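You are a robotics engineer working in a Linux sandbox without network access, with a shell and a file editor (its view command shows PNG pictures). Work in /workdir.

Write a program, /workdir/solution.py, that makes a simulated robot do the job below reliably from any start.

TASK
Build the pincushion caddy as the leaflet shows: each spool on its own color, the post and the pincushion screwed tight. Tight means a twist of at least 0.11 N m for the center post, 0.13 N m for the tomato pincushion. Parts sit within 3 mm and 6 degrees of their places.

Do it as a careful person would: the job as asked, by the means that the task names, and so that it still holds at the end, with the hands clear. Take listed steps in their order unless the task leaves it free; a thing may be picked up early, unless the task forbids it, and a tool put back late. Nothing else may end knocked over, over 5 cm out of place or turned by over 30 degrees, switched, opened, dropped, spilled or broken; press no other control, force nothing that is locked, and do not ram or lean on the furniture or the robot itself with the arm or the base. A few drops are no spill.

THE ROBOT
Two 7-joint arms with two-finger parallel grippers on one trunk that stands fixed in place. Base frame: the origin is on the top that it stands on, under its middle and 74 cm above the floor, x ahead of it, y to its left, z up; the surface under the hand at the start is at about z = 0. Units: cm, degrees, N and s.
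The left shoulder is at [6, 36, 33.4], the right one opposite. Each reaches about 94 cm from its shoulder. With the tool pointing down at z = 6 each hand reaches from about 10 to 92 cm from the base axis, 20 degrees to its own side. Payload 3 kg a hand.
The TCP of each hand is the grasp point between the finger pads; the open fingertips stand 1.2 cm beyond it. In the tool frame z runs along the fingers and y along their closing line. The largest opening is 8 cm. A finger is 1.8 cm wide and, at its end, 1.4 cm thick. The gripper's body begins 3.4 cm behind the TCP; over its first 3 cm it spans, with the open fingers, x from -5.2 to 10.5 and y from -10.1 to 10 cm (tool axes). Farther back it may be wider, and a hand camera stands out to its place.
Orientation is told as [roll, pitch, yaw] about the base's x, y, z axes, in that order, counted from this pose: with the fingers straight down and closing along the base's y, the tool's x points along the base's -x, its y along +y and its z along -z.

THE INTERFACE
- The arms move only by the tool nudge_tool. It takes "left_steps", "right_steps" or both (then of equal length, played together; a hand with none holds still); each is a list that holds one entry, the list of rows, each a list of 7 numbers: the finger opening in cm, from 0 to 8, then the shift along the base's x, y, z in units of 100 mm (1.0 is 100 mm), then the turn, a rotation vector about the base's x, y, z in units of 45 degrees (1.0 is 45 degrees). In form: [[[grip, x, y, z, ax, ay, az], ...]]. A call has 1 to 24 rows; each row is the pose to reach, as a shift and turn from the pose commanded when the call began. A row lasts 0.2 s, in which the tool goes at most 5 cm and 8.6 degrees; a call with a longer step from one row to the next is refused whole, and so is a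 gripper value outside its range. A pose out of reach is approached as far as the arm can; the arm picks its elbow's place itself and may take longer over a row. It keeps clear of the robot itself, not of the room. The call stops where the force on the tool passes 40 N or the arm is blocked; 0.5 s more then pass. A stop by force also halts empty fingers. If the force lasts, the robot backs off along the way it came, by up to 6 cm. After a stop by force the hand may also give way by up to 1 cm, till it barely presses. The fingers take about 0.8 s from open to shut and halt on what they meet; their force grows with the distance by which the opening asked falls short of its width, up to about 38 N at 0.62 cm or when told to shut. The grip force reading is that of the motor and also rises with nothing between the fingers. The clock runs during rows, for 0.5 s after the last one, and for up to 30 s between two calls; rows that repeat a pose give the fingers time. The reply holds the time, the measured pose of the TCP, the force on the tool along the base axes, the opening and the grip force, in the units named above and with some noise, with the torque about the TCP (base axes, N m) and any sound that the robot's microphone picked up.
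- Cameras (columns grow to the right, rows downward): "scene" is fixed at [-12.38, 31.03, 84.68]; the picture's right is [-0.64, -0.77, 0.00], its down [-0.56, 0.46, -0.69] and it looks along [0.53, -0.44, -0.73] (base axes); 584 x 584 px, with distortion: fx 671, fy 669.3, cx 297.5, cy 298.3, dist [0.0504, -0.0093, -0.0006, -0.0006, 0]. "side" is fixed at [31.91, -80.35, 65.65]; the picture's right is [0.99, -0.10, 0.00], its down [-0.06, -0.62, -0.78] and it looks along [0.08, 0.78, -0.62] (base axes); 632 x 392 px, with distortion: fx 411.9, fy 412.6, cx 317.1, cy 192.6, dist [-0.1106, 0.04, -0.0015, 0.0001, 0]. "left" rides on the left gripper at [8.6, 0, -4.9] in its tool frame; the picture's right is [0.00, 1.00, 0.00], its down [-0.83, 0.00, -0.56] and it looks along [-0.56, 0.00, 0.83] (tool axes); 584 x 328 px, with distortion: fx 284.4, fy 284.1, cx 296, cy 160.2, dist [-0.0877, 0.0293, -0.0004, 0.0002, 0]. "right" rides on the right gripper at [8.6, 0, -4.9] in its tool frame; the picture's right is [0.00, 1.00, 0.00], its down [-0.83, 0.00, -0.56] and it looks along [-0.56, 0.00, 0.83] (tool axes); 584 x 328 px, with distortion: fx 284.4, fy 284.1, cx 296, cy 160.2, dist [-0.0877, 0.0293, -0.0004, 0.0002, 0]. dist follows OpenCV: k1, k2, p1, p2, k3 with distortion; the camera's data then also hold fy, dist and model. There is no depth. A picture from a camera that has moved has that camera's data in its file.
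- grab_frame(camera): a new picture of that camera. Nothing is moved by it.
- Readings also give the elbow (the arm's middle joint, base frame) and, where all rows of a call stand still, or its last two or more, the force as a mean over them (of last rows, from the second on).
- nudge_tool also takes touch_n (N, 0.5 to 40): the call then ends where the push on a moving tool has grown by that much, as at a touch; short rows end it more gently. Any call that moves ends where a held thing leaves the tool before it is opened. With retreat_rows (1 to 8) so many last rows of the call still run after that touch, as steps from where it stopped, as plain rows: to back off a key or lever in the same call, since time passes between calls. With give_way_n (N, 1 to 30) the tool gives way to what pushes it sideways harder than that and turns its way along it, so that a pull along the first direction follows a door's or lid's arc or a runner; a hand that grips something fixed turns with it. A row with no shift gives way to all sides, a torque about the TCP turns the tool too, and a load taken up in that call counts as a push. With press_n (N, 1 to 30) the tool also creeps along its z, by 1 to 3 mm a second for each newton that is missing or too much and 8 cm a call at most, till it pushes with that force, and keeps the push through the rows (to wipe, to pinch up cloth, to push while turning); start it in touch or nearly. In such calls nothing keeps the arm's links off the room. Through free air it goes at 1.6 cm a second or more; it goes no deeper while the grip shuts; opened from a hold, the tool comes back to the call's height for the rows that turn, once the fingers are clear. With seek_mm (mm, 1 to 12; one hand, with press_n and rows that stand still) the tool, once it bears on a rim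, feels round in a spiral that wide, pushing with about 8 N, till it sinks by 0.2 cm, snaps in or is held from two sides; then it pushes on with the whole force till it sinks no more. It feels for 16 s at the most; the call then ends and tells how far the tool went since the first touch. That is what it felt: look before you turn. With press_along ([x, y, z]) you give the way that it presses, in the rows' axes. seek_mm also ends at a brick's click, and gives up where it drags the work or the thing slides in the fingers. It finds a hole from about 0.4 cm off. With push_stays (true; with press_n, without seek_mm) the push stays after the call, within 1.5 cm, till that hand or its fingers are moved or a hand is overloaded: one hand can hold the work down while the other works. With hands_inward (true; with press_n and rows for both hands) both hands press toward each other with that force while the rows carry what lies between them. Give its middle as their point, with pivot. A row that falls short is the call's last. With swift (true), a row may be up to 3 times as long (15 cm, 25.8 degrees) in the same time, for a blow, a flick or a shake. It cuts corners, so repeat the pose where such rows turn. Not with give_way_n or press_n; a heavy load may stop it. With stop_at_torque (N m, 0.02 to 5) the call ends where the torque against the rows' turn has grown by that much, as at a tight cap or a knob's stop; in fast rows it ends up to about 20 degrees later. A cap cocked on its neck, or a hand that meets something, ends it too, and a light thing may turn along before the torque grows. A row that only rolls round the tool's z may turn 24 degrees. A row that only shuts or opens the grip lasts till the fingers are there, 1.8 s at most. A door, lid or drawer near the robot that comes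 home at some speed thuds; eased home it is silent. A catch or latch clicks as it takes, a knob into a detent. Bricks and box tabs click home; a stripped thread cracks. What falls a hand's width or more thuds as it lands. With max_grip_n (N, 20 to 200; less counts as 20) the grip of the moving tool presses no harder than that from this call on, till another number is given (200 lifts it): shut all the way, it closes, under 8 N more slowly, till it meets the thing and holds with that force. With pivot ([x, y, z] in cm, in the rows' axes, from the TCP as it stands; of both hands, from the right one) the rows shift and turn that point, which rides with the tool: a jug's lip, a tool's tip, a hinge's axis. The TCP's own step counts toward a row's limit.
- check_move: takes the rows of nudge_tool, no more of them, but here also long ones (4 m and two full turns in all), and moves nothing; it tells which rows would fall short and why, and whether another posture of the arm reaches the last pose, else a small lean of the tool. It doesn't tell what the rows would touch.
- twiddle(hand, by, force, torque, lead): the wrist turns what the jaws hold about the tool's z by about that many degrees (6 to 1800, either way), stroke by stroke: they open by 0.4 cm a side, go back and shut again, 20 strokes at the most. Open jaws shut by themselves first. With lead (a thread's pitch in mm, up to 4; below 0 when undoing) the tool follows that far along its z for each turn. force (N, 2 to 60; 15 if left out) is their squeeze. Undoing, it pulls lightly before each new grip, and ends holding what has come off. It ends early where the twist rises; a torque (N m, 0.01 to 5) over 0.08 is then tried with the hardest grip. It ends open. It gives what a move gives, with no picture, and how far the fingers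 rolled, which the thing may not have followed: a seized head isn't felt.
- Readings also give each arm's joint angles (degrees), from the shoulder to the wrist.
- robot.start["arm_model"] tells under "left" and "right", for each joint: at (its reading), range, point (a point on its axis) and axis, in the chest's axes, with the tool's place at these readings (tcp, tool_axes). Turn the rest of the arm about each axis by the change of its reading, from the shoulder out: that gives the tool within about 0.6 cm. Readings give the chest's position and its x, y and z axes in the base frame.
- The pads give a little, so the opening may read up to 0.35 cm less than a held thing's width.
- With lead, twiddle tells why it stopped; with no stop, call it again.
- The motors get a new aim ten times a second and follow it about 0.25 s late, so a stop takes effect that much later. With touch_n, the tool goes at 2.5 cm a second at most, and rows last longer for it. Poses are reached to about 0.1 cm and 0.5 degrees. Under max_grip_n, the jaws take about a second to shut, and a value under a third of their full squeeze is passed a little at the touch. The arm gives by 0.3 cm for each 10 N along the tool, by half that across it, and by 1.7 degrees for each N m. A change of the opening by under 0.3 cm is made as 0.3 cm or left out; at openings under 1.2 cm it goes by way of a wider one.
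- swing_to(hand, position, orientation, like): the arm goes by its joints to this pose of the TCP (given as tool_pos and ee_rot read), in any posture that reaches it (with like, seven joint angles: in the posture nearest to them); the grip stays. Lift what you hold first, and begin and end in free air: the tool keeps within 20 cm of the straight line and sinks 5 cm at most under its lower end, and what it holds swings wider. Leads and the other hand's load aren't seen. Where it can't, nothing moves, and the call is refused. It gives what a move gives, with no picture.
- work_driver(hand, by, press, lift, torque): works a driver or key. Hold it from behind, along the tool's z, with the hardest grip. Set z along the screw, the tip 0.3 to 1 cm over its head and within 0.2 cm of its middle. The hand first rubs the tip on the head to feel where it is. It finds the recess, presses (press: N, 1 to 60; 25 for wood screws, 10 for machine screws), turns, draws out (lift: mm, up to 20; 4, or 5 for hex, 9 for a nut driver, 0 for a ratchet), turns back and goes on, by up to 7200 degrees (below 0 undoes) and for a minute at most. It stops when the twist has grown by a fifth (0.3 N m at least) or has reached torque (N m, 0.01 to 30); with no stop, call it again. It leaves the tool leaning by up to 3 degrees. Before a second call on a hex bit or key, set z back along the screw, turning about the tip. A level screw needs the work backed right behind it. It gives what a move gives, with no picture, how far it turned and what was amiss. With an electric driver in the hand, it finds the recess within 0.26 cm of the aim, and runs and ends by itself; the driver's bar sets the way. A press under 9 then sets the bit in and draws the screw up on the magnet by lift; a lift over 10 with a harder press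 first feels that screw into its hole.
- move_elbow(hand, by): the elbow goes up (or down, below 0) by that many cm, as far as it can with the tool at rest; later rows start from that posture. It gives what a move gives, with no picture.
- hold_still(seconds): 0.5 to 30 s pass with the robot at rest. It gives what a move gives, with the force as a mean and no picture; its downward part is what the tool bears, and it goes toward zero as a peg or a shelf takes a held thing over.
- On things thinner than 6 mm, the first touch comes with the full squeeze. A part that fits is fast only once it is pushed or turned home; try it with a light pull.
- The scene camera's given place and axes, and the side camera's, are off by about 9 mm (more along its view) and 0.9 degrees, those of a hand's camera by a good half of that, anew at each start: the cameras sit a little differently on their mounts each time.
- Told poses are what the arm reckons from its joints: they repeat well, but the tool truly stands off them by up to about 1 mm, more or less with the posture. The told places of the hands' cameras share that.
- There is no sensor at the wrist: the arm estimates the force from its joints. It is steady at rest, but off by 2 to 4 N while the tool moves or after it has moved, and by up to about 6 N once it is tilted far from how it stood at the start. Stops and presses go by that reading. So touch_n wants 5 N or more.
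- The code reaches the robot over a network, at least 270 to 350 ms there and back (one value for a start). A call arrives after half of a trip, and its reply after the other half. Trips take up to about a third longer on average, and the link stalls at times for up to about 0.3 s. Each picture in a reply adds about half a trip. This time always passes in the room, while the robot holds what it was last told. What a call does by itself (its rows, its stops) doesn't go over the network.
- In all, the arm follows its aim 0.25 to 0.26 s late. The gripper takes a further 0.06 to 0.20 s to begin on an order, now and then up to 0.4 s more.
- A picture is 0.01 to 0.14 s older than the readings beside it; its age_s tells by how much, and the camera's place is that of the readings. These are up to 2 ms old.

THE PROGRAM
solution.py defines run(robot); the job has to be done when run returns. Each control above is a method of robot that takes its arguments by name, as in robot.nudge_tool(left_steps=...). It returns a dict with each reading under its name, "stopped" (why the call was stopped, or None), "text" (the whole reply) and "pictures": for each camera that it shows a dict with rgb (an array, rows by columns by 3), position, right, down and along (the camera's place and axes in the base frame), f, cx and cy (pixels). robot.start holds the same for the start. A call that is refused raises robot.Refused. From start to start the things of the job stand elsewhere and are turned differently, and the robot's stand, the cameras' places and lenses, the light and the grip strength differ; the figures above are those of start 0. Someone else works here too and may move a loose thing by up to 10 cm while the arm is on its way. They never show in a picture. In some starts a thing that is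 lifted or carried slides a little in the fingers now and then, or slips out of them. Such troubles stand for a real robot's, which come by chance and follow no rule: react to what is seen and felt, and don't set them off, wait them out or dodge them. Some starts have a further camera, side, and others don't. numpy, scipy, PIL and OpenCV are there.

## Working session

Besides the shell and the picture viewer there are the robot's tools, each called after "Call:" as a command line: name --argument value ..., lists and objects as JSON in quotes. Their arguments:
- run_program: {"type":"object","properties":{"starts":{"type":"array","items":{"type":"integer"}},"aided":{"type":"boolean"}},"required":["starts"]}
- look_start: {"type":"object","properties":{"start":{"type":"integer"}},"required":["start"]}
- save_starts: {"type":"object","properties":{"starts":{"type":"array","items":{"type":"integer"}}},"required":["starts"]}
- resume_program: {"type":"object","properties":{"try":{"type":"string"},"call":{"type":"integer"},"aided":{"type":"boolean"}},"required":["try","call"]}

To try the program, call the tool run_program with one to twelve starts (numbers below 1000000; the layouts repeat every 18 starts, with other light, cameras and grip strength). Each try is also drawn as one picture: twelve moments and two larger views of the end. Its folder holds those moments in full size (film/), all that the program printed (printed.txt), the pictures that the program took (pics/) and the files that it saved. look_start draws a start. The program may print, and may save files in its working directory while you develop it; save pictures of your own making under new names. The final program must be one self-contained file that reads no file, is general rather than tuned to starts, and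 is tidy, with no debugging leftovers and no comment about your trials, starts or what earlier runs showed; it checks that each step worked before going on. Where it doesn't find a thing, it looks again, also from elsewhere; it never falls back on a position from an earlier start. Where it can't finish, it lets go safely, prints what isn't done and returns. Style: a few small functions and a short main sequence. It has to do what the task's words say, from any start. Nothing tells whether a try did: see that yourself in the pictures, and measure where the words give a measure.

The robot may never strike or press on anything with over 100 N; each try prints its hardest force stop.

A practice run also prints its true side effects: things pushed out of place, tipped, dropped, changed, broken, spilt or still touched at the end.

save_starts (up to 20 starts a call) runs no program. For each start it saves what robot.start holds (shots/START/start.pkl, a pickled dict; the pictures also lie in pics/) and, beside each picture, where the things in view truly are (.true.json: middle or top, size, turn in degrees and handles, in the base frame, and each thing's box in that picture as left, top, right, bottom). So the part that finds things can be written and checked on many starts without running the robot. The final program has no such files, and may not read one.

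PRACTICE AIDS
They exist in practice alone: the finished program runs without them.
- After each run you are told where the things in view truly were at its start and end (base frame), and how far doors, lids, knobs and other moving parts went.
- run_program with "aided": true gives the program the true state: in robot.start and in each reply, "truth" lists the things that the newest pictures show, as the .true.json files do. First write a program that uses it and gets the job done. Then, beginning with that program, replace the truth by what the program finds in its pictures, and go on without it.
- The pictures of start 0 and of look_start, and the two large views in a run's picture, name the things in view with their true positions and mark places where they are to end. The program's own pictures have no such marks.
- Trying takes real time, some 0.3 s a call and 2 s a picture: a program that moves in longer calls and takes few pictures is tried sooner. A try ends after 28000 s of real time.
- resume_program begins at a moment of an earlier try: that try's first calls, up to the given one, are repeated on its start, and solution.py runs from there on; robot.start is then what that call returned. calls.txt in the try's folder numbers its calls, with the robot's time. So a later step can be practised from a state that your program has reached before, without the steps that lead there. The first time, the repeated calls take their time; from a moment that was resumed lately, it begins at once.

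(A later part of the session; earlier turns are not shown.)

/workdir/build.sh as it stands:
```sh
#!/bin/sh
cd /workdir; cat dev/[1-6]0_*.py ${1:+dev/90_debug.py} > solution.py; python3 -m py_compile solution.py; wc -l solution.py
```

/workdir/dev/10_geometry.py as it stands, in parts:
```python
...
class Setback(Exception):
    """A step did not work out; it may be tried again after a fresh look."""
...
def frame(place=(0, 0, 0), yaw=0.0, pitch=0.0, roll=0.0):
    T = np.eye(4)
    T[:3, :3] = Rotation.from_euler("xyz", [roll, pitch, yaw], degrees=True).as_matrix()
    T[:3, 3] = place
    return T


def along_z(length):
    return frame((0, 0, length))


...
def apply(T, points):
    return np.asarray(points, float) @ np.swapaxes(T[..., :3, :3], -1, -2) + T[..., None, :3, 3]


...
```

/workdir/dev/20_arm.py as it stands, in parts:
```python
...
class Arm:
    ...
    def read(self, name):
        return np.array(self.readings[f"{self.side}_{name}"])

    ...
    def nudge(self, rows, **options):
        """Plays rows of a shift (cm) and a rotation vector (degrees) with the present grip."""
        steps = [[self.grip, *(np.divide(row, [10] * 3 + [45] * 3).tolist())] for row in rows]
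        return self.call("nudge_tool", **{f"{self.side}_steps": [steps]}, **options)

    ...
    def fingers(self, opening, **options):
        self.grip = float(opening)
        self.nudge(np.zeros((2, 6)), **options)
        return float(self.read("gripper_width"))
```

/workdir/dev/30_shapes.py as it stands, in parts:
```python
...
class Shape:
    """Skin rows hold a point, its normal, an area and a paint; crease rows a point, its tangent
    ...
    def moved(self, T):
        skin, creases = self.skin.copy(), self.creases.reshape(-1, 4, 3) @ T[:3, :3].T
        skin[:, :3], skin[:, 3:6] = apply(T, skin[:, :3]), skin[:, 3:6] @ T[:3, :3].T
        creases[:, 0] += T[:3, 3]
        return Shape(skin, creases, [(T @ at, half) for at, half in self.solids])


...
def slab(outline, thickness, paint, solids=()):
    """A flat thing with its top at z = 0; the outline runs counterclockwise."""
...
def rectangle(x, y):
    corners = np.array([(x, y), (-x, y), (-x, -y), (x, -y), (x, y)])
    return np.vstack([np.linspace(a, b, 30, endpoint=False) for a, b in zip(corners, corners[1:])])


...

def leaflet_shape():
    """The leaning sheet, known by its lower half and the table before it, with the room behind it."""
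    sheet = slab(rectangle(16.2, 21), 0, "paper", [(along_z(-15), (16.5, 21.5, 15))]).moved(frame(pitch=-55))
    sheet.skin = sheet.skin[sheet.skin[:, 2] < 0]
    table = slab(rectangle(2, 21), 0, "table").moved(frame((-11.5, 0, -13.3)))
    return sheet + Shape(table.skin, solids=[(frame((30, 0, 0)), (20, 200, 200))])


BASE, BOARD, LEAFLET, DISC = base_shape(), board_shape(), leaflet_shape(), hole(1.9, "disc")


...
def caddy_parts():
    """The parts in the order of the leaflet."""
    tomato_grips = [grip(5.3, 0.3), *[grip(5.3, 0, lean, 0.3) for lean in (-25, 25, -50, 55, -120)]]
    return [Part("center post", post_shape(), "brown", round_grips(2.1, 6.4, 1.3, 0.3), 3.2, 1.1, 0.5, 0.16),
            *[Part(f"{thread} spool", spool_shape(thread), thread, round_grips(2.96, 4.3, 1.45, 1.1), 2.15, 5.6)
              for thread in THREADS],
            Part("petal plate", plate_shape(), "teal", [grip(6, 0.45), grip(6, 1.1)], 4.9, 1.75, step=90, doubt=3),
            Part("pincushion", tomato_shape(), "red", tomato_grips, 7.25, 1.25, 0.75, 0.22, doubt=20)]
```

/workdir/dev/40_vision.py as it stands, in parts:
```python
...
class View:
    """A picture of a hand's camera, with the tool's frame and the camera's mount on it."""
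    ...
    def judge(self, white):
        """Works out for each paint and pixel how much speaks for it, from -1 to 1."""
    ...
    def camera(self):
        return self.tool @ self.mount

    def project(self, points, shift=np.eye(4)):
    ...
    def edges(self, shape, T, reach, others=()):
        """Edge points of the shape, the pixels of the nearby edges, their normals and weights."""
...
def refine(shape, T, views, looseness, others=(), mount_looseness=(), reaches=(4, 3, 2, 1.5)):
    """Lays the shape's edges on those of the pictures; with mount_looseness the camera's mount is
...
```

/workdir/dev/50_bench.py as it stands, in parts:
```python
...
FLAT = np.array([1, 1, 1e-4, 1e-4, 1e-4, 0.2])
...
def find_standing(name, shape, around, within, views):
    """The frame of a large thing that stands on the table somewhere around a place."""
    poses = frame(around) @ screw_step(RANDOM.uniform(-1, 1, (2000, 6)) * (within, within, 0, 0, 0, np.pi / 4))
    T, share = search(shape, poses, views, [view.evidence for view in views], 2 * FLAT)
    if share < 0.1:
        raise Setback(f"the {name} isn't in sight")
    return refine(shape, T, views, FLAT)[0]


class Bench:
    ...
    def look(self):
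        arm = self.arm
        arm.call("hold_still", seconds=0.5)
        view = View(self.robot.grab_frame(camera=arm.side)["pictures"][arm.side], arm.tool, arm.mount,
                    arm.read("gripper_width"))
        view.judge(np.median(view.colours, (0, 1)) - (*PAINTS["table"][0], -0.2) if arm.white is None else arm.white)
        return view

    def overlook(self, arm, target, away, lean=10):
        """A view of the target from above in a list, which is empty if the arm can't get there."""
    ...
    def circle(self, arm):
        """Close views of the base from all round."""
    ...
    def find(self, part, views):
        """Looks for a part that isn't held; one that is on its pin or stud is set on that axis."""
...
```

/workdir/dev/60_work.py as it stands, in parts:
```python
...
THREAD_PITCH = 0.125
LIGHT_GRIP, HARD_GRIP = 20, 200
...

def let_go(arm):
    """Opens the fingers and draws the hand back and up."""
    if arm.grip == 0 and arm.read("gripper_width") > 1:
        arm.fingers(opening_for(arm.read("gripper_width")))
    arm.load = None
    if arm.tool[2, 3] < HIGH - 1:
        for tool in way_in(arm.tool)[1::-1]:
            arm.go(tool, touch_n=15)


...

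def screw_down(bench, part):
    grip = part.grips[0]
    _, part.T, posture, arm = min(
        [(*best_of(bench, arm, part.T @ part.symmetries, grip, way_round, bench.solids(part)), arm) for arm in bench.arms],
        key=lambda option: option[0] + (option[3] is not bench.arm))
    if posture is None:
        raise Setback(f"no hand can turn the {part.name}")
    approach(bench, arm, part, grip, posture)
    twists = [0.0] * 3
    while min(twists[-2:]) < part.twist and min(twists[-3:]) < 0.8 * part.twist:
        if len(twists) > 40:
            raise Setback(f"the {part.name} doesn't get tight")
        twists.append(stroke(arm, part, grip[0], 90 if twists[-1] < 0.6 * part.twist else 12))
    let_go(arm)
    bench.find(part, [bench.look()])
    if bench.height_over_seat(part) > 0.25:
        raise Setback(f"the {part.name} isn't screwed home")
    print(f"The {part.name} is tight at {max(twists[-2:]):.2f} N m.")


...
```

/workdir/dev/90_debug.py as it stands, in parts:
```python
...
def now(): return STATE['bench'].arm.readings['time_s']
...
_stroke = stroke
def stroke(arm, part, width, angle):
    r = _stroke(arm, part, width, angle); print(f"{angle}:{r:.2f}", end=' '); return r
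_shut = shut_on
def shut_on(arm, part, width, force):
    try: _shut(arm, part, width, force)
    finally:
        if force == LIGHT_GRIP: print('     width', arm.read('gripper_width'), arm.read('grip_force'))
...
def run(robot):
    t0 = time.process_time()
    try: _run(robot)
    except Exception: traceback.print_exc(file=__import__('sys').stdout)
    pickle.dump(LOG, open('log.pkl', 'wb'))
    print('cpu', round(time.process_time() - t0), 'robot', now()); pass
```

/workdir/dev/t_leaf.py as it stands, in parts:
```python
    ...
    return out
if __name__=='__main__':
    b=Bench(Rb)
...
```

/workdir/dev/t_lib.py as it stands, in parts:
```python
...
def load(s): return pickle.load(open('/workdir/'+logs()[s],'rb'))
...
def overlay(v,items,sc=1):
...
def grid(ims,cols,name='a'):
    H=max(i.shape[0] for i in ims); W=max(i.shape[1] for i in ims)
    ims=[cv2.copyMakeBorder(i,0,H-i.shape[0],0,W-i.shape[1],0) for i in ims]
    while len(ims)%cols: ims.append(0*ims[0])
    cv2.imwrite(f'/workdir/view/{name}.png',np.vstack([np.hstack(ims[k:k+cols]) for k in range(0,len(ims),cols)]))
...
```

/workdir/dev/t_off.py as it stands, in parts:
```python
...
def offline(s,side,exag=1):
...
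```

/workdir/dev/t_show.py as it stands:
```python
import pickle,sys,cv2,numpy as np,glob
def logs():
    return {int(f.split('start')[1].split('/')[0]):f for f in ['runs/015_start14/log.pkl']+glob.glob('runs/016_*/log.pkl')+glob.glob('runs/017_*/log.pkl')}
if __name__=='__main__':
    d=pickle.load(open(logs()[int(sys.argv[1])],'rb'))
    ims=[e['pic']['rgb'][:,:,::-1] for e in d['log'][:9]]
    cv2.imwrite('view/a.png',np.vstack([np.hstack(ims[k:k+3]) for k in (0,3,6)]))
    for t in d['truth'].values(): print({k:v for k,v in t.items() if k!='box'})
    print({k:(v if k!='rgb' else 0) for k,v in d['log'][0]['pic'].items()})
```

View /workdir/view/a.png

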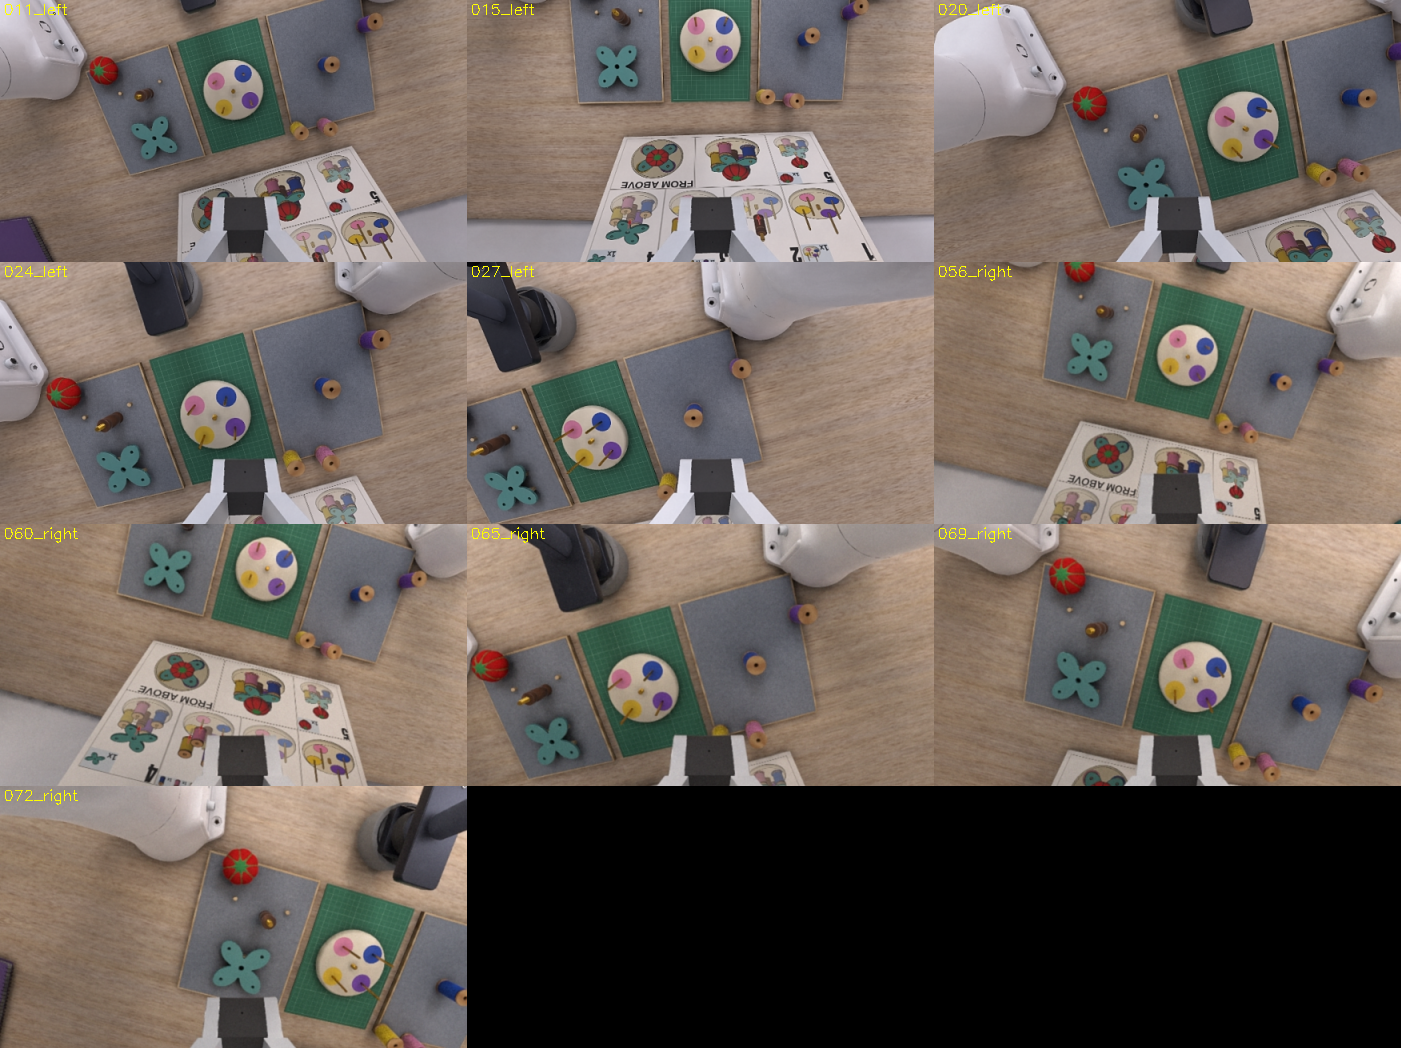

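```bash
cd /workdir; cat > dev/t_x.py <<'EOF'
import sys; sys.path.insert(0,'/workdir/dev')
from t_leaf import *
from t_lib import overlay, grid
ims=[]
for s in (0,31):
    d,b,arm,B,m=offline(s,'left',0); t=d['truth']['caddy leaflet']; first=b.overlook(); print(t)
    for v in first[:2]: ims.append(overlay(v,[(LEAFLET,frame(t['centre'],t['yaw']+90))]))
grid(ims,2)
EOF
python3 dev/t_x.py
```

```text
{'name': 'caddy leaflet', 'centre': [60.1, 4.5, 13.3], 'size': [42.0, 19.3, 26.5], 'yaw': -85.0, 'tilt': 0, 'foot_top_z': [0.0, 26.5]}
{'name': 'caddy leaflet', 'centre': [59.1, -6.0, 13.3], 'size': [42.0, 19.3, 26.5], 'yaw': -97.0, 'tilt': 0, 'foot_top_z': [0.0, 26.5]}
```

View /workdir/view/a.png

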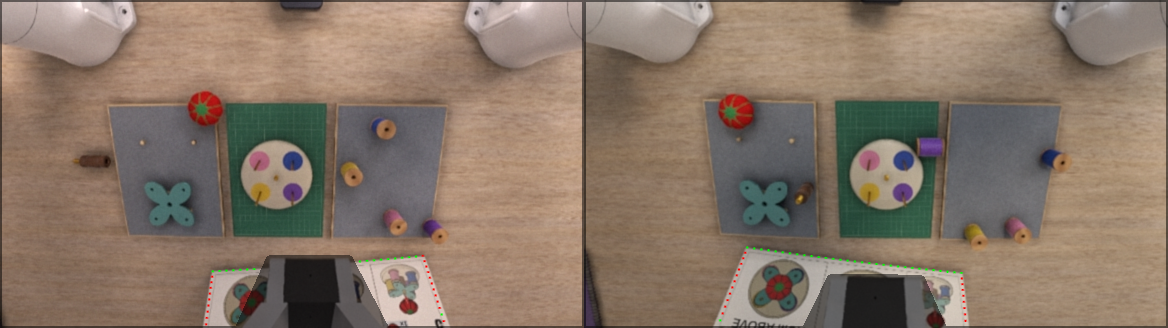

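```bash
cd /workdir; python3 - <<'EOF'
p='dev/30_shapes.py'; s=open(p).read()
old=s[s.index('def leaflet_shape'):s.index('BASE, BOARD, LEAFLET, DISC')]
new='''def leaflet_shape():
    """The leaning sheet, known by its lower half and the table round its foot, with the room behind it."""
    sheet = slab(rectangle(16.2, 21), 0, "paper", [(along_z(-15), (16.5, 21.5, 15))]).moved(frame(pitch=-55))
    sheet.skin = sheet.skin[sheet.skin[:, 2] < 0]
    table = slab(rectangle(6, 27), 0, "table").moved(frame((-7, 0, -13.3))).skin
    table = table[(table[:, 0] < -9.5) | (np.abs(table[:, 1]) > 21.5)]
    return sheet + Shape(table, solids=[(frame((30, 0, 0)), (20, 200, 200))])


'''
s=s.replace(old,new); open(p,'w').write(s)
p='dev/50_bench.py'; s=open(p).read()
s=s.replace("    return refine(shape, T, views, FLAT)[0]","    return refine(shape, T, views, FLAT, reaches=(10, 6, 4, 2))[0]")
open(p,'w').write(s)
EOF
python3 dev/t_leaf.py
```

```text
left [50.58  3.29  1.69] left [50.57  3.84  1.57] 
left [50.58  3.25  1.68] left [50.57  3.88  1.6 ] 
left [50.58  3.36  1.68] left [50.57  3.88  1.6 ] 
right [51.15  2.44  0.82] right [51.26  2.47  1.08] 
right [51.15  2.44  0.82] right [51.24  2.48  0.96] 
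right [51.15  2.44  0.83] right [51.25  2.48  1.01] 
0 l [[-0.8, 0.3, -5.0], [0.6, 0.3, -0.4]] 0 r [[-2.0, -0.1, -5.5], [-0.2, -0.7, 0.4]] 
1 l [[-0.7, -0.4, 0.1], [-0.6, 0.6, -0.2]] 1 r [[-1.1, -0.1, -0.5], [-1.1, -0.8, -0.5]] 
2 l [[-0.2, 0.7, -0.4], [-0.3, 1.8, -0.5]] 2 r [[-0.1, -0.2, 0.1], [-0.1, -0.3, 0.1]] 
3 l [[-0.7, 0.4, 0.7], [-0.7, 1.0, 0.4]] 3 r [[0.1, -0.5, 0.2], [0.1, -0.5, 0.5]] 
5 l [[0.3, 1.0, -0.1], [0.5, -0.2, 0.0]] 5 r [[0.4, 1.0, 0.2], [0.4, -0.3, 0.3]] 
6 l [[-0.5, -0.5, 0.5], [-0.5, 2.3, 0.2]] 6 r [[-0.1, -0.3, 0.3], [-0.1, -0.3, 0.4]] 
14 l [[0.1, 0.7, 0.3], [0.2, 0.6, 0.5]] 14 r [[-0.4, 0.1, -0.4], [-0.5, -0.0, -0.8]] 
22 l [[-1.0, 0.3, 0.5], [-1.0, 0.6, 0.8]] 22 r [[0.4, -0.8, -0.1], [0.5, -0.8, 0.1]] 
25 l [[-0.9, 0.6, 0.5], [-0.8, 0.6, 0.6]] 25 r [[-1.4, -0.6, 2.8], [-0.1, -0.8, -0.5]] 
26 l [[-1.9, -0.1, -4.1], [-0.9, 0.2, -1.5]] 26 r [[0.5, 0.4, 0.2], [0.4, -0.3, 0.1]] 
27 l [[-0.6, 1.7, 0.5], [-0.6, 0.9, 1.0]] 27 r [[-1.6, 0.5, -0.3], [-1.6, 0.3, -0.4]] 
28 l [[-0.4, 0.4, -0.2], [-0.3, 0.3, -0.4]] 28 r [[-0.7, -0.5, -0.8], [-0.7, -0.6, -0.9]] 
29 l [[-0.6, -0.7, -0.4], [-0.7, -0.4, -0.2]] 29 r [[0.2, -1.1, -0.7], [0.3, -0.9, -0.7]] 
30 l [[0.9, -1.1, -0.0], [0.9, -1.2, -0.1]] 30 r [[0.9, -1.1, 0.1], [0.8, -4.3, -0.1]] 
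31 l [[-1.5, 0.0, 6.3], [0.7, -0.7, -0.3]] 31 r [[0.1, 0.6, 0.2], [0.4, -1.3, -0.3]] 
33 l [[0.8, 1.1, -0.4], [0.8, -0.2, -0.4]] 33 r [[-1.7, 0.1, -0.0], [-1.7, 0.1, -0.1]] 
34 l [[0.6, -0.3, -0.3], [0.6, -0.5, -0.1]] 34 r [[-0.3, 0.1, -0.3], [-0.4, 0.1, -0.6]] 
35 l [[0.1, -0.6, 0.3], [-1.1, 0.2, 4.2]] 35 r [[0.2, -0.4, 1.0], [0.3, -0.4, 1.4]] 
37 l [[0.4, -0.0, -0.2], [0.4, -0.0, -0.4]] 37 r [[0.2, -1.1, 0.2], [0.2, -0.8, 0.3]] 
```

```bash
cd /workdir; python3 - <<'EOF'
p='dev/60_work.py'; s=open(p).read()
old=s[s.index('def stroke('):s.index('def screw_down')]
new='''def stroke(arm, part, angle, **limit):
    """Turns the part to the right and lets go; gives the twist that it took, infinite after a stop."""
    width = part.grips[0][0]
    shut_on(arm, part, width, HARD_GRIP)
    before = arm.tool
    turns = np.linspace(0, angle, int(angle / 6) + 2)[1:]
    stopped = arm.nudge([(0, 0, -THREAD_PITCH * turn / 360, 0, 0, -turn) for turn in turns], **limit)["stopped"]
    loaded = arm.read("ft_torque")[2]
    arm.fingers(width + 1.1)
    twist = loaded - arm.read("ft_torque")[2]
    back = Rotation.from_matrix((before @ inv(arm.tool))[:3, :3]).as_rotvec(degrees=True)[2]
    arm.nudge([(0, 0, 0, 0, 0, turn) for turn in np.linspace(0, back, int(abs(back) / 20) + 2)[1:]])
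    return np.inf if stopped else twist


def tighten(arm, part):
    """Runs the part down in long strokes and, once it resists, draws it up in short ones; gives the twist."""
    for _ in range(45):
        twists = [stroke(arm, part, 90, stop_at_torque=0.25)]
        while twists[-1] > 0.4 * part.twist and len(twists) < 8:
            twists.append(stroke(arm, part, 8))
            if len(twists) > 2 and part.twist <= np.mean(twists[-2:]) < np.inf:
                return np.mean(twists[-2:])
    raise Setback(f"the {part.name} doesn't get tight")


'''
s=s.replace(old,new)
old=s[s.index('    twists = [0.0] * 3'):s.index('    let_go(arm)\n    bench.find(part, [bench.look()])\n    if bench.height')]
s=s.replace(old,'    twist = tighten(arm, part)\n').replace("{max(twists[-2:]):.2f}","{twist:.2f}")
open(p,'w').write(s)
p='dev/30_shapes.py'; s=open(p).read()
s=s.replace("3.2, 1.1, 0.5, 0.16)","3.2, 1.1, 0.5, 0.15)").replace("0.75, 0.22, doubt","0.75, 0.2, doubt").replace("(16.5, 21.5, 15)","(16.5, 23, 15)")
open(p,'w').write(s)
p='dev/90_debug.py'; s=open(p).read()
s=s.replace('''def stroke(arm, part, width, angle):
    r = _stroke(arm, part, width, angle)''','''def stroke(arm, part, angle, **k):
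    r = _stroke(arm, part, angle, **k)''')
s=s.replace("print('cpu', round(time.process_time() - t0), 'robot', now()); pass","print('cpu', round(time.process_time() - t0), 'robot', now()); print('\\n'.join(['.' * 100] * 0))")
open(p,'w').write(s)
EOF
./build.sh d
```

```text
1229 solution.py
```

Call:
run_program --starts '[3]' --aided true

```text
start 3: the program ran to its end; ended at 1585 s after 722 calls; force stops 0; side effects: none; picture: runs/021_start3/film.png
truly, at the start (base frame, cm): silk spool middle [34.2, 17.9, 3.2], turned 76.0 degrees; silk spool middle [16.3, 29.5, 3.2], turned -117.0 degrees; silk spool middle [33.4, 12.0, 3.2], turned 162.0 degrees; silk spool middle [21.8, 20.3, 3.2], turned 121.0 degrees; petal plate middle [27.0, -18.0, 2.5], turned -90.0 degrees; center post middle [17.7, -16.3, 4.2], turned -132.0 degrees; tomato pincushion middle [10.9, -22.5, 3.1], turned -71.0 degrees; caddy leaflet middle [51.3, 2.9, 13.3], turned -89.0 degrees; caddy spool board middle [22.0, 20.5, 0.5], turned -90.0 degrees; caddy base middle [22.0, 1.0, 3.8], turned -90.0 degrees; caddy cutting mat middle [22.0, 1.0, 0.2], turned -90.0 degrees; notebook middle [48.5, -68.0, 0.7], turned -96.0 degrees
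truly, at the end (base frame, cm): silk spool middle [34.2, 17.9, 3.2], turned 76.0 degrees; silk spool middle [24.9, 3.9, 3.8], turned -84.0 degrees; silk spool middle [20.8, 14.6, 2.4], turned 148.0 degrees; silk spool middle [21.8, 20.3, 3.2], turned 121.0 degrees; petal plate middle [27.0, -18.0, 2.5], turned -90.0 degrees; center post middle [22.0, 1.1, 4.9], turned -118.0 degrees; tomato pincushion middle [10.9, -22.5, 3.1], turned -71.0 degrees
.41] tilt 0.0 free 0.8 share 0.97 fit 0.90   
  [136 1450s] find blue spool [21.79 20.31  3.22] tilt 0.0 free 4.2 share 0.61 fit 0.66   
  [137 1450s] find pink spool [34.23 17.94  3.18] tilt 0.0 free 0.7 share 0.83 fit 0.76   
  [138 1450s] find yellow spool [20.81 14.61  2.45] tilt 90.3 free 89.7 share 0.74 fit 0.82   
carry yellow spool set_down right grip 3 cost 6.1 to [ 12.96 -16.47   3.14] tilt 0.0
  [139 1471s] find yellow spool [20.34 13.83  1.73] tilt 90.2 free 89.8 share 0.51 fit 0.60 err [-0.44  0.06  1.02] true tilt 90  moved [-0.43  0.06  1.07]
  [140 1479s] find yellow spool [-0.83 -0.98 -0.8 ] tilt 133.6 free 46.4 share 0.00 fit 0.03 err [-12.66 -18.48  14.33] true tilt 0 NONE moved [-19.08  -9.41  14.89]
Setback: the yellow spool isn't where it was.
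     base [22.03  1.05  1.75] yaw -0.2 fit 0.96
  [141 1508s] find pincushion [ 10.88 -22.49   3.25] tilt 0.0 free 4.7 share 0.79 fit 0.83   
  [142 1508s] find petal plate [ 27.   -17.99   2.5 ] tilt 0.0 free 1.1 share 0.97 fit 0.85   
  [143 1508s] find blue spool [21.78 20.27  3.29] tilt 0.0 free 3.4 share 0.76 fit 0.71   
  [144 1508s] find pink spool [34.21 17.9   3.26] tilt 0.0 free 1.2 share 0.85 fit 0.77   
  [145 1508s] find yellow spool [20.81 14.55  2.54] tilt 91.1 free 88.9 share 0.74 fit 0.80   
carry yellow spool set_down right grip 3 cost 8.9 to [ 18.96 -18.47   3.14] tilt 0.0
  [146 1528s] find yellow spool [18.09 10.84 -0.83] tilt 67.1 free 67.1 share 0.60 fit 0.89 err [-2.3   0.09  5.16] true tilt 90  moved [-2.2   0.07  5.26]
Setback: the yellow spool isn't where it was.
     base [22.04  1.08  1.69] yaw -0.2 fit 0.97
  [147 1553s] find pincushion [ 10.89 -22.54   3.16] tilt 0.0 free 3.0 share 0.81 fit 0.82   
  [148 1553s] find petal plate [ 27.04 -18.     2.43] tilt 0.0 free 0.7 share 0.98 fit 0.90   
  [149 1553s] find blue spool [21.78 20.33  3.23] tilt 0.0 free 3.8 share 0.76 fit 0.67   
  [150 1553s] find pink spool [34.22 17.95  3.26] tilt 0.0 free 0.8 share 0.83 fit 0.78   
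  [151 1553s] find yellow spool [20.8  14.59  2.51] tilt 90.0 free 90.0 share 0.74 fit 0.82   
carry yellow spool set_down right grip 3 cost 5.7 to [ 12.96 -16.47   3.14] tilt 0.0
  [152 1574s] find yellow spool [19.09 11.76  0.02] tilt 84.2 free 84.2 share 0.64 fit 0.78 err [-1.67  0.15  3.72] true tilt 90  moved [-1.61  0.14  3.81]
Setback: the yellow spool isn't where it was.
Stopped: too many setbacks. Not done: yellow spool, pink spool, blue spool, petal plate, pincushion
cpu 266 robot 1585.0
```

```bash
cd /workdir; cat > dev/p.sh <<'EOF'
#!/bin/sh
# compact log: drops the survey lines
grep -vE "fit [0-9.]+ +$" /workdir/runs/$1/printed.txt | cut -c1-${2:-230}
EOF
chmod +x dev/p.sh; dev/p.sh 021_start3 | head -90
```

```text
left mount [-0.42  0.07 -0.25] fit 0.99 base [22.    1.02  1.7 ] leaflet [50.63  3.23 13.3 ] 5
right mount [-0.13 -0.06  0.72] fit 0.99 base [21.98  1.    1.7 ] leaflet [51.12  2.37 13.3 ] 5
carry center post set_on left grip 0 cost 1.6 to [21.98  1.    4.9 ] tilt 0.0
  [15 173s] find center post [ 17.68 -16.34   4.02] tilt 0.0 free 0.2 share 0.74 fit 0.87 err [-0.05 -0.01  0.18] true tilt 0  moved [-0.02 -0.    0.04]
  [16 179s] find center post [ 17.67 -16.29   4.2 ] tilt 0.0 free 0.5 share 0.90 fit 0.81 err [ 0.01 -0.03 -0.  ] true tilt 0  moved [ 0.06 -0.02 -0.19]
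     width 2.12 20.7
  [17 188s] held center post [ 17.66 -16.25  13.81] tilt 0.1 free 0.5 share 0.90 fit 0.83 err [ 0.04 -0.05 -0.01] true tilt 0  moved [ 0.04 -0.02  0.89]
  [18 193s] held center post [21.99  1.04 13.78] tilt 0.2 free 0.5 share 0.73 fit 0.88 err [ 0.04 -0.01 -0.08] true tilt 0  moved [-0.01  0.01  0.01]
     base [22.    1.01  1.71] yaw -0.0 fit 0.98
  [19 199s] held center post [21.95  1.03  6.74] tilt 0.2 free 0.6 share 0.87 fit 0.86 err [ 0.03 -0.05 -0.04] true tilt 0  moved [ 0.01 -0.   -0.  ]
     base [21.97  1.03  1.73] yaw -0.0 fit 0.93
     lower to 0.35: left 0.19 dF [1.6 0.  0.9] stopped in row 12 (left hand): the force
  [20 214s] find center post [21.99  0.97  5.27] tilt 0.0 free 0.2 share 0.72 fit 0.94 err [-0.03 -0.01  0.13] true tilt 0  moved [-0.08  0.04  0.2 ]
     base [22.    1.02  1.69] yaw -0.0 fit 0.99
  [21 221s] find center post [21.99  0.98  5.35] tilt 0.0 free 0.4 share 0.78 fit 0.94 err [-0.03 -0.01  0.05] true tilt 0  moved [-0.04  0.    0.02]
     base [22.   1.   1.7] yaw 0.0 fit 1.00
  [22 227s] find center post [22.01  1.06  5.44] tilt 0.0 free 0.6 share 0.87 fit 0.83 err [ 0.05 -0.01 -0.04] true tilt 0  moved [ 0.05 -0.02 -0.05]
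     base [22.    1.03  1.71] yaw 0.0 fit 0.94
90:-0.04 90:0.00 90:inf 8:-0.01 90:inf 8:-0.03 90:-0.01 90:0.00 90:-0.03 90:inf 8:0.00 90:inf 8:-0.03 90:-0.02 90:0.02 90:-0.02 90:-0.01 90:-0.01 90:-0.02 90:inf 8:-0.01 90:0.04 90:0.13 8:0.06 90:inf 8:0.21 8:0.18   [23 448s] find
     base [21.98  0.98  1.68] yaw -0.4 fit 1.00
The center post is tight at 0.20 N m.
carry purple spool set_down left grip 3 cost 4.3 to [20.96 26.47  3.14] tilt 0.0
  [24 461s] find purple spool [16.17 29.47  2.91] tilt 0.0 free 2.7 share 0.83 fit 0.77 err [-0.18  0.04  0.26] true tilt 0  moved [-0.24  0.03  0.24]
  [25 469s] find purple spool [16.22 29.51  3.02] tilt 0.0 free 1.2 share 0.96 fit 0.58 err [-0.13  0.04  0.15] true tilt 0  moved [ 0.06  0.   -0.11]
Setback: the hand can't get to the purple spool.
     base [22.    0.98  1.68] yaw -0.4 fit 0.98
carry purple spool set_down left grip 3 cost 5.1 to [12.96 22.46  3.14] tilt 0.0
  [32 516s] find purple spool [16.16 29.49  2.91] tilt 0.0 free 2.6 share 0.79 fit 0.74 err [-0.18  0.05  0.26] true tilt 0  moved [-0.31  0.02  0.33]
  [33 524s] find purple spool [15.99 29.43  3.39] tilt 10.8 free 10.8 share 0.96 fit 0.69 err [0.32 0.06 0.18] true tilt 0  moved [ 0.5   0.01 -0.09]
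Setback: the hand can't get to the purple spool.
     base [22.01  1.03  1.7 ] yaw -0.4 fit 0.97
carry purple spool set_down left grip 3 cost 4.0 to [ 12.96 -16.47   3.14] tilt 0.0
  [40 572s] find purple spool [16.17 29.58  2.9 ] tilt 0.0 free 2.7 share 0.82 fit 0.75 err [-0.18  0.    0.28] true tilt 0  moved [-0.46  0.01  0.46]
  [41 581s] find purple spool [16.24 29.49  3.09] tilt 0.0 free 1.8 share 0.91 fit 0.57 err [-0.08 -0.04  0.09] true tilt 0  moved [ 0.11 -0.04 -0.19]
     width 2.92 19.8
  [42 590s] held purple spool [16.16 29.45 15.48] tilt 0.3 free 5.9 share 0.91 fit 0.36 err [ 0.76 -0.07 -0.44] true tilt 0  moved [ 0.86 -0.05 -0.45]
  [43 596s] held purple spool [ 12.97 -16.94  15.9 ] tilt 11.7 free 11.5 share 0.82 fit 0.36 err [ 1.05 -0.44 -0.57] true tilt 0  moved [ 0.29 -0.4  -0.22]
     lower to -0.15: left 1.51 dF [-0.3  0.1  0. ] stopped in row 4 (left hand): the force 
  [44 615s] find purple spool [ 13.   -15.23   2.84] tilt 0.0 free 2.5 share 0.87 fit 0.69 err [-0.25  0.01  0.28] true tilt 0  moved [-1.58  0.91  0.99]
carry purple spool set_on left grip 0 cost 1.6 to [24.86  3.84  3.85] tilt 0.0
  [45 624s] find purple spool [ 13.11 -15.36   3.07] tilt 0.0 free 2.8 share 0.85 fit 0.75 err [-0.05  0.02  0.13] true tilt 0  moved [-0.08  0.15 -0.22]
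  [46 631s] find purple spool [ 13.1  -15.31   3.15] tilt 0.0 free 1.0 share 0.90 fit 0.72 err [-0.01 -0.    0.05] true tilt 0  moved [ 0.04 -0.03 -0.08]
     width 2.92 17.2
  [47 640s] held purple spool [ 13.03 -15.4   14.53] tilt 0.5 free 1.3 share 0.65 fit 0.70 err [-0.12 -0.03  0.07] true tilt 0  moved [-0.16 -0.02  0.03]
  [48 646s] held purple spool [24.86  4.21 14.88] tilt 0.1 free 1.8 share 0.63 fit 0.44 err [ 0.39 -0.12 -0.38] true tilt 0  moved [ 0.48 -0.11 -0.38]
     base [22.01  1.01  1.69] yaw -0.3 fit 0.90
  [49 651s] held purple spool [24.79  3.32  9.8 ] tilt 0.2 free 1.2 share 0.38 fit 0.68 err [-0.12 -0.06 -0.  ] true tilt 0  moved [-0.47  0.11  0.37]
     base [21.99  0.99  1.72] yaw -0.3 fit 0.86
  [50 656s] held purple spool [24.84  3.8  10.12] tilt 0.4 free 0.2 share 0.34 fit 0.69 err [-0.12 -0.02  0.08] true tilt 1  moved [ 0.    0.01 -0.  ]
     base [22.    1.    1.69] yaw -0.3 fit 0.87
     lower to 4.55: left 0.02 dF [1.  1.5 1.5] 
     lower to -0.15: left 2.06 dF [-2.7 -2.   0.6] stopped in row 16 (left hand): the force
  [51 669s] held purple spool [24.9   3.88 10.06] tilt 0.4 free 0.7 share 0.38 fit 0.69 err [-0.15 -0.05  0.04] true tilt 0  moved [-0.03 -0.    0.01]
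     base [22.    1.03  1.7 ] yaw -0.3 fit 0.86
     lower to 4.55: left 0.05 dF [-1.7 -3.6  1.5] 
     lower to -0.15: left 0.11 dF [ 0.2  2.4 -0.4] stopped in row 24 (left hand): the force
  [52 690s] find purple spool [24.75  3.12  4.29] tilt 28.4 free 28.4 share 0.72 fit 0.67 err [-0.76  0.19 -0.5 ] true tilt 0  moved [-0.68  0.23 -0.48]
carry purple spool set_down right grip 0 cost 1.9 to [20.98 14.47  3.13] tilt 0.0
  [53 706s] find purple spool [25.07  3.81  4.37] tilt 10.2 free 10.2 share 1.00 fit 0.83 err [ 0.25 -0.27 -0.48] true tilt 0  moved [-0.64  0.01 -0.42]
Setback: the purple spool isn't where it was.
     base [22.02  1.03  1.71] yaw -0.2 fit 0.98
     base [22.02  1.03  1.71] yaw -0.2 fit 0.97
carry yellow spool set_on right grip 0 cost 1.2 to [24.83 -1.81  3.86] tilt 0.0
  [60 742s] find yellow spool [33.37 12.04  3.13] tilt 0.0 free 1.0 share 0.80 fit 0.72 err [-0.02  0.04  0.07] true tilt 0  moved [-0.03  0.01  0.08]
  [61 748s] find yellow spool [33.35 12.01  3.17] tilt 0.0 free 1.8 share 0.82 fit 0.62 err [0.02 0.04 0.03] true tilt 0  moved [ 0.03  0.   -0.04]
     width 2.9 16.7
  [62 758s] held yellow spool [34.02 13.17 12.3 ] tilt 41.1 free 40.9 share -0.99 fit 0.01 err [ 4.11 -2.27 -9.12] true tilt 0 NONE moved [-1.34  0.06 -0.85]
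     lower to 1.00: left -0.04 dF [-0.3 -0.3 -0.3] 
     lower to -0.15: left 0.03 dF [-0.1  0.6 -0.6] 
Setback: the yellow spool doesn't sit well in the fingers.
     base [22.04  1.06  1.7 ] yaw -0.2 fit 0.97
carry yellow spool set_down right grip 5 cost 4.7 to [22.98 14.48  2.49] tilt 90.0
  [68 809s] find yellow spool [29.6  14.3   2.16] tilt 91.8 free 88.2 share 0.91 fit 0.76 err [-0.11  0.04  0.24] true tilt 90  moved [-0.09  0.09  0.28]
  [69 816s] find yellow spool [29.64 14.31  2.28] tilt 89.8 free 89.8 share 0.94 fit 0.61 err [-0.13  0.02  0.11] true tilt 90  moved [-0.02 -0.02 -0.13]
     width 4.3 17.1
  [70 826s] held yellow spool [29.2  13.96 15.9 ] tilt 90.0 free 1.1 share 0.97 fit 0.55 err [ 0.44  0.23 -0.36] true tilt 90  moved [ 0.58  0.19 -0.44]
  [71 830s] held yellow spool [22.86 13.84 15.89] tilt 90.1 free 5.2 share 0.87 fit 0.53 err [ 0.56  0.14 -0.39] true tilt 90  moved [ 0.11 -0.04 -0.01]
     lower to -0.15: left 0.51 dF [ 0.8  1.8 -0.6] stopped in row 10 (right hand): the forc
  [72 849s] find yellow spool [23.06 15.13  2.18] tilt 83.9 free 83.9 share 0.89 fit 0.60 err [-0.04  0.14  0.22] true tilt 90  moved [-0.7  -0.02  0.64]
carry yellow spool set_down right grip 5 cost 6.4 to [22.98 14.48  2.49] tilt 90.0
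  [73 856s] find yellow spool [23.15 15.12  2.33] tilt 90.6 free 89.4 share 0.91 fit 0.64 err [-0.02  0.04  0.07] true tilt 90  moved [ 0.01 -0.07 -0.16]
  [74 864s] find yellow spool [23.17 15.08  2.43] tilt 90.0 free 90.0 share 0.91 fit 0.61 err [ 0.02  0.03 -0.03] true tilt 90  moved [ 0.03 -0.02 -0.1 ]
     width 4.3 17.3
  [75 873s] held yellow spool [23.15 14.99 15.68] tilt 89.8 free 6.1 share 0.98 fit 0.59 err [ 0.01  0.05 -0.08] true tilt 90  moved [ 0.08 -0.01 -0.15]
  [76 876s] held yellow spool [22.91 14.57 15.56] tilt 90.0 free 0.7 share 0.98 fit 0.55 err [-0.07  0.09  0.04] true tilt 90  moved [-0.15  0.08  0.12]
     lower to -0.15: left 0.09 dF [-0.8  0.3  1.7] 
  [77 896s] find yellow spool [23.07 14.4   2.34] tilt 89.9 free 89.9 share 0.92 fit 0.70 err [0.   0.03 0.06] true tilt 90  moved [ 0.09 -0.04  0.09]
carry yellow spool set_down right grip 5 cost 4.3 to [22.98 14.48  2.49] tilt 90.0
  [78 903s] find yellow spool [23.09 14.39  2.32] tilt 90.0 free 90.0 share 0.91 fit 0.68 err [0.   0.01 0.08] true tilt 90  moved [ 0.   -0.02  0.02]
  [79 910s] find yellow spool [23.08 14.38  2.43] tilt 89.8 free 89.8 share 0.92 fit 0.61 err [ 0.02  0.02 -0.03] true tilt 90  moved [ 0.02  0.01 -0.11]
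```

```bash
cd /workdir; cat > dev/crop.py <<'EOF'
# crops round the fitted parts: python3 dev/crop.py run scale n n n ...
import sys,pickle
sys.path.insert(0,'/workdir/dev')
from t_lib import *
def entries(run): return {e['n']:e for e in pickle.load(open(f'/workdir/runs/{run}/log.pkl','rb'))}
PARTS={p.name:p for p in caddy_parts()}
def view_of(e):
    v=View(e['pic'],e['tool'],e['mount'],e['opening']); v.judge(e['white']); return v
def crop(v,shape,T,centre,size=330,marks=True,label=''):
    c=v.project(np.array([centre],float))[0]; d=norm(v.camera[:3,3]-centre); r=norm(shape.skin[:,:3],axis=1).max()*1.5/d*284; sc=size/2/r
    M=np.array([[sc,0,size/2-sc*c[0]],[0,sc,size/2-sc*c[1]]]); im=v.rgb[:,:,::-1].copy(); 
    im=np.uint8(255*(im/255)**0.8)
    im=cv2.warpAffine(im,M,(size,size),flags=cv2.INTER_CUBIC)
    if marks:
        pts,px,n,w=v.edges(shape,T,2)
        for a,b,ww in zip(v.project(apply(T,pts)),px,w):
            cv2.circle(im,tuple(np.round((M@[*a,1])*16).astype(int).tolist()),14,(0,255,0) if norm(a-b)<0.8 and ww>0.2 else (0,0,255),-1,cv2.LINE_AA,4)
    cv2.putText(im,label,(2,12),0,0.45,(0,255,255)); return im
if __name__=='__main__':
    E=entries(sys.argv[1]); ims=[]
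    for n in map(int,sys.argv[2:]):
        e=E[n]; v=view_of(e); c=e['truth']['centre'] if e['truth'] else e['T'][:3,3]
        ims+= [crop(v,PARTS[e['part']].shape,e['T'],np.array(c),marks=m,label=str(n)) for m in (0,1)]
    grid(ims,4)
EOF
python3 dev/crop.py 021_start3 42 48 52 62 70 24 33 146
```

```text
(no output)
```

View /workdir/view/a.png

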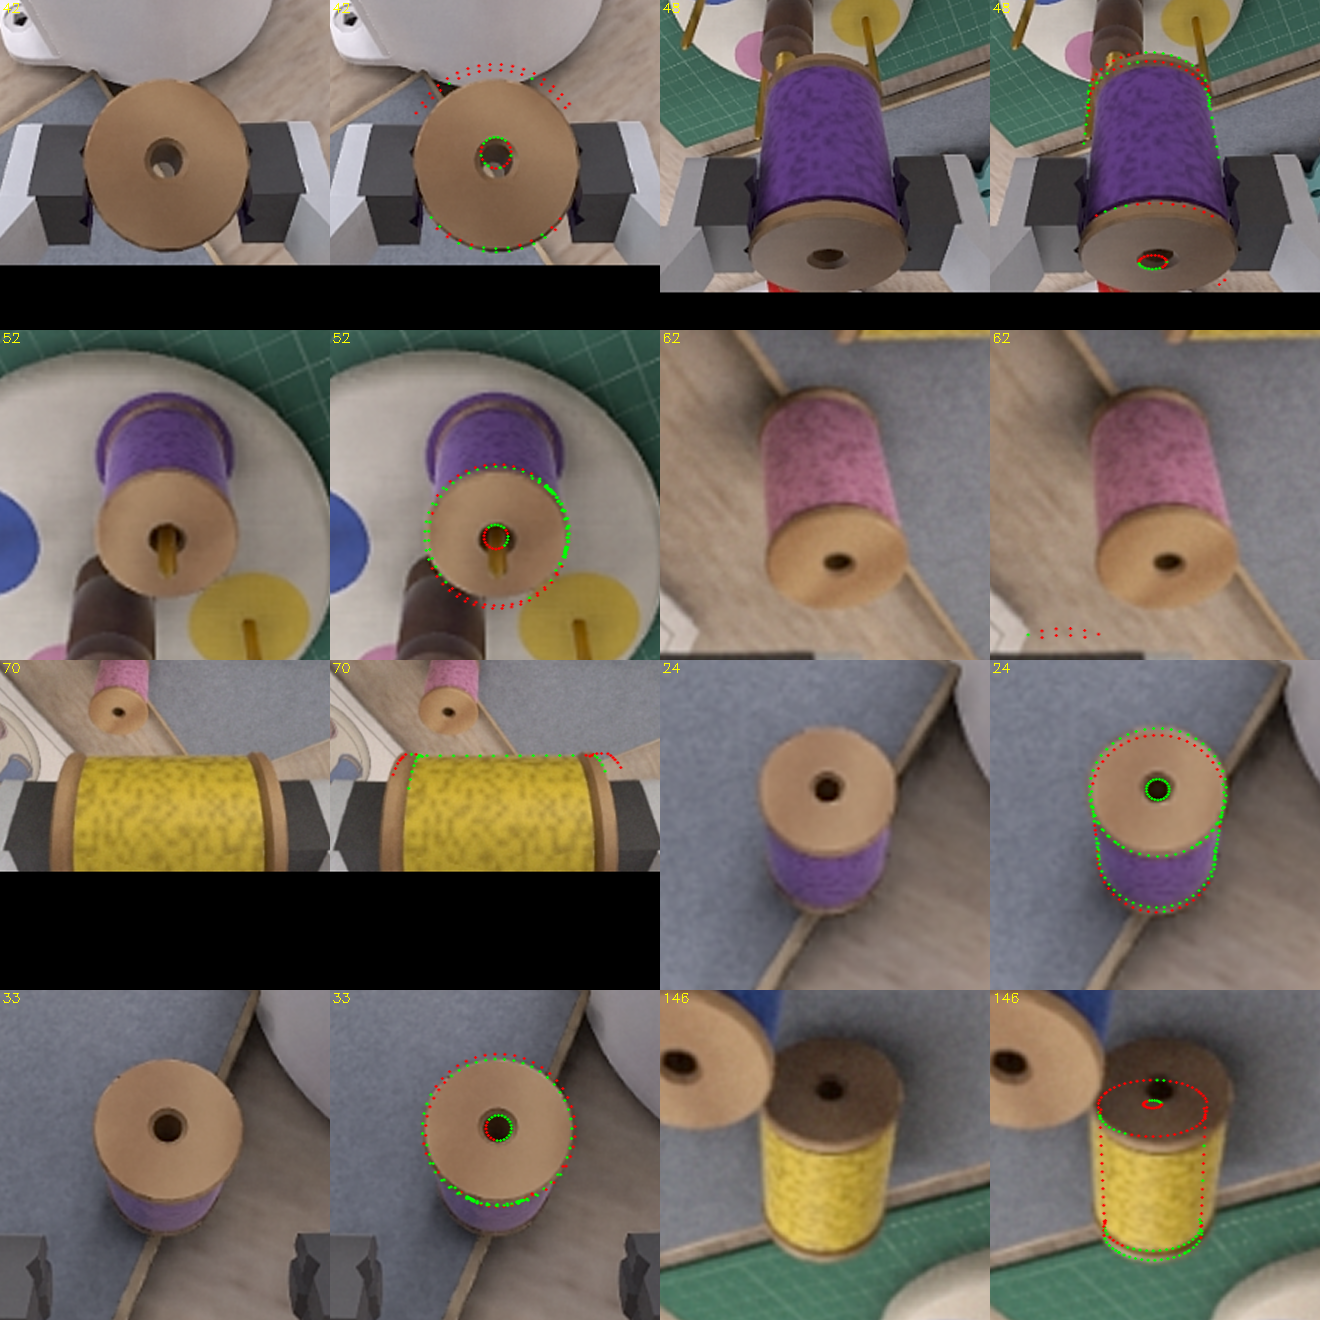

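```bash
cd /workdir; cat > dev/t_x.py <<'EOF'
import sys; sys.path.insert(0,'/workdir/dev')
from crop import *
E=entries('021_start3'); ims=[]
for n,m in ((75,0),(75,1),(50,0),(50,1)):
    e=E[n]; v=view_of(e); ims.append(crop(v,PARTS[e['part']].shape,e['T'],e['T'][:3,3],size=700,marks=m,label=str(n))[120:600])
grid(ims,2)
EOF
python3 dev/t_x.py
```

```text
(no output)
```

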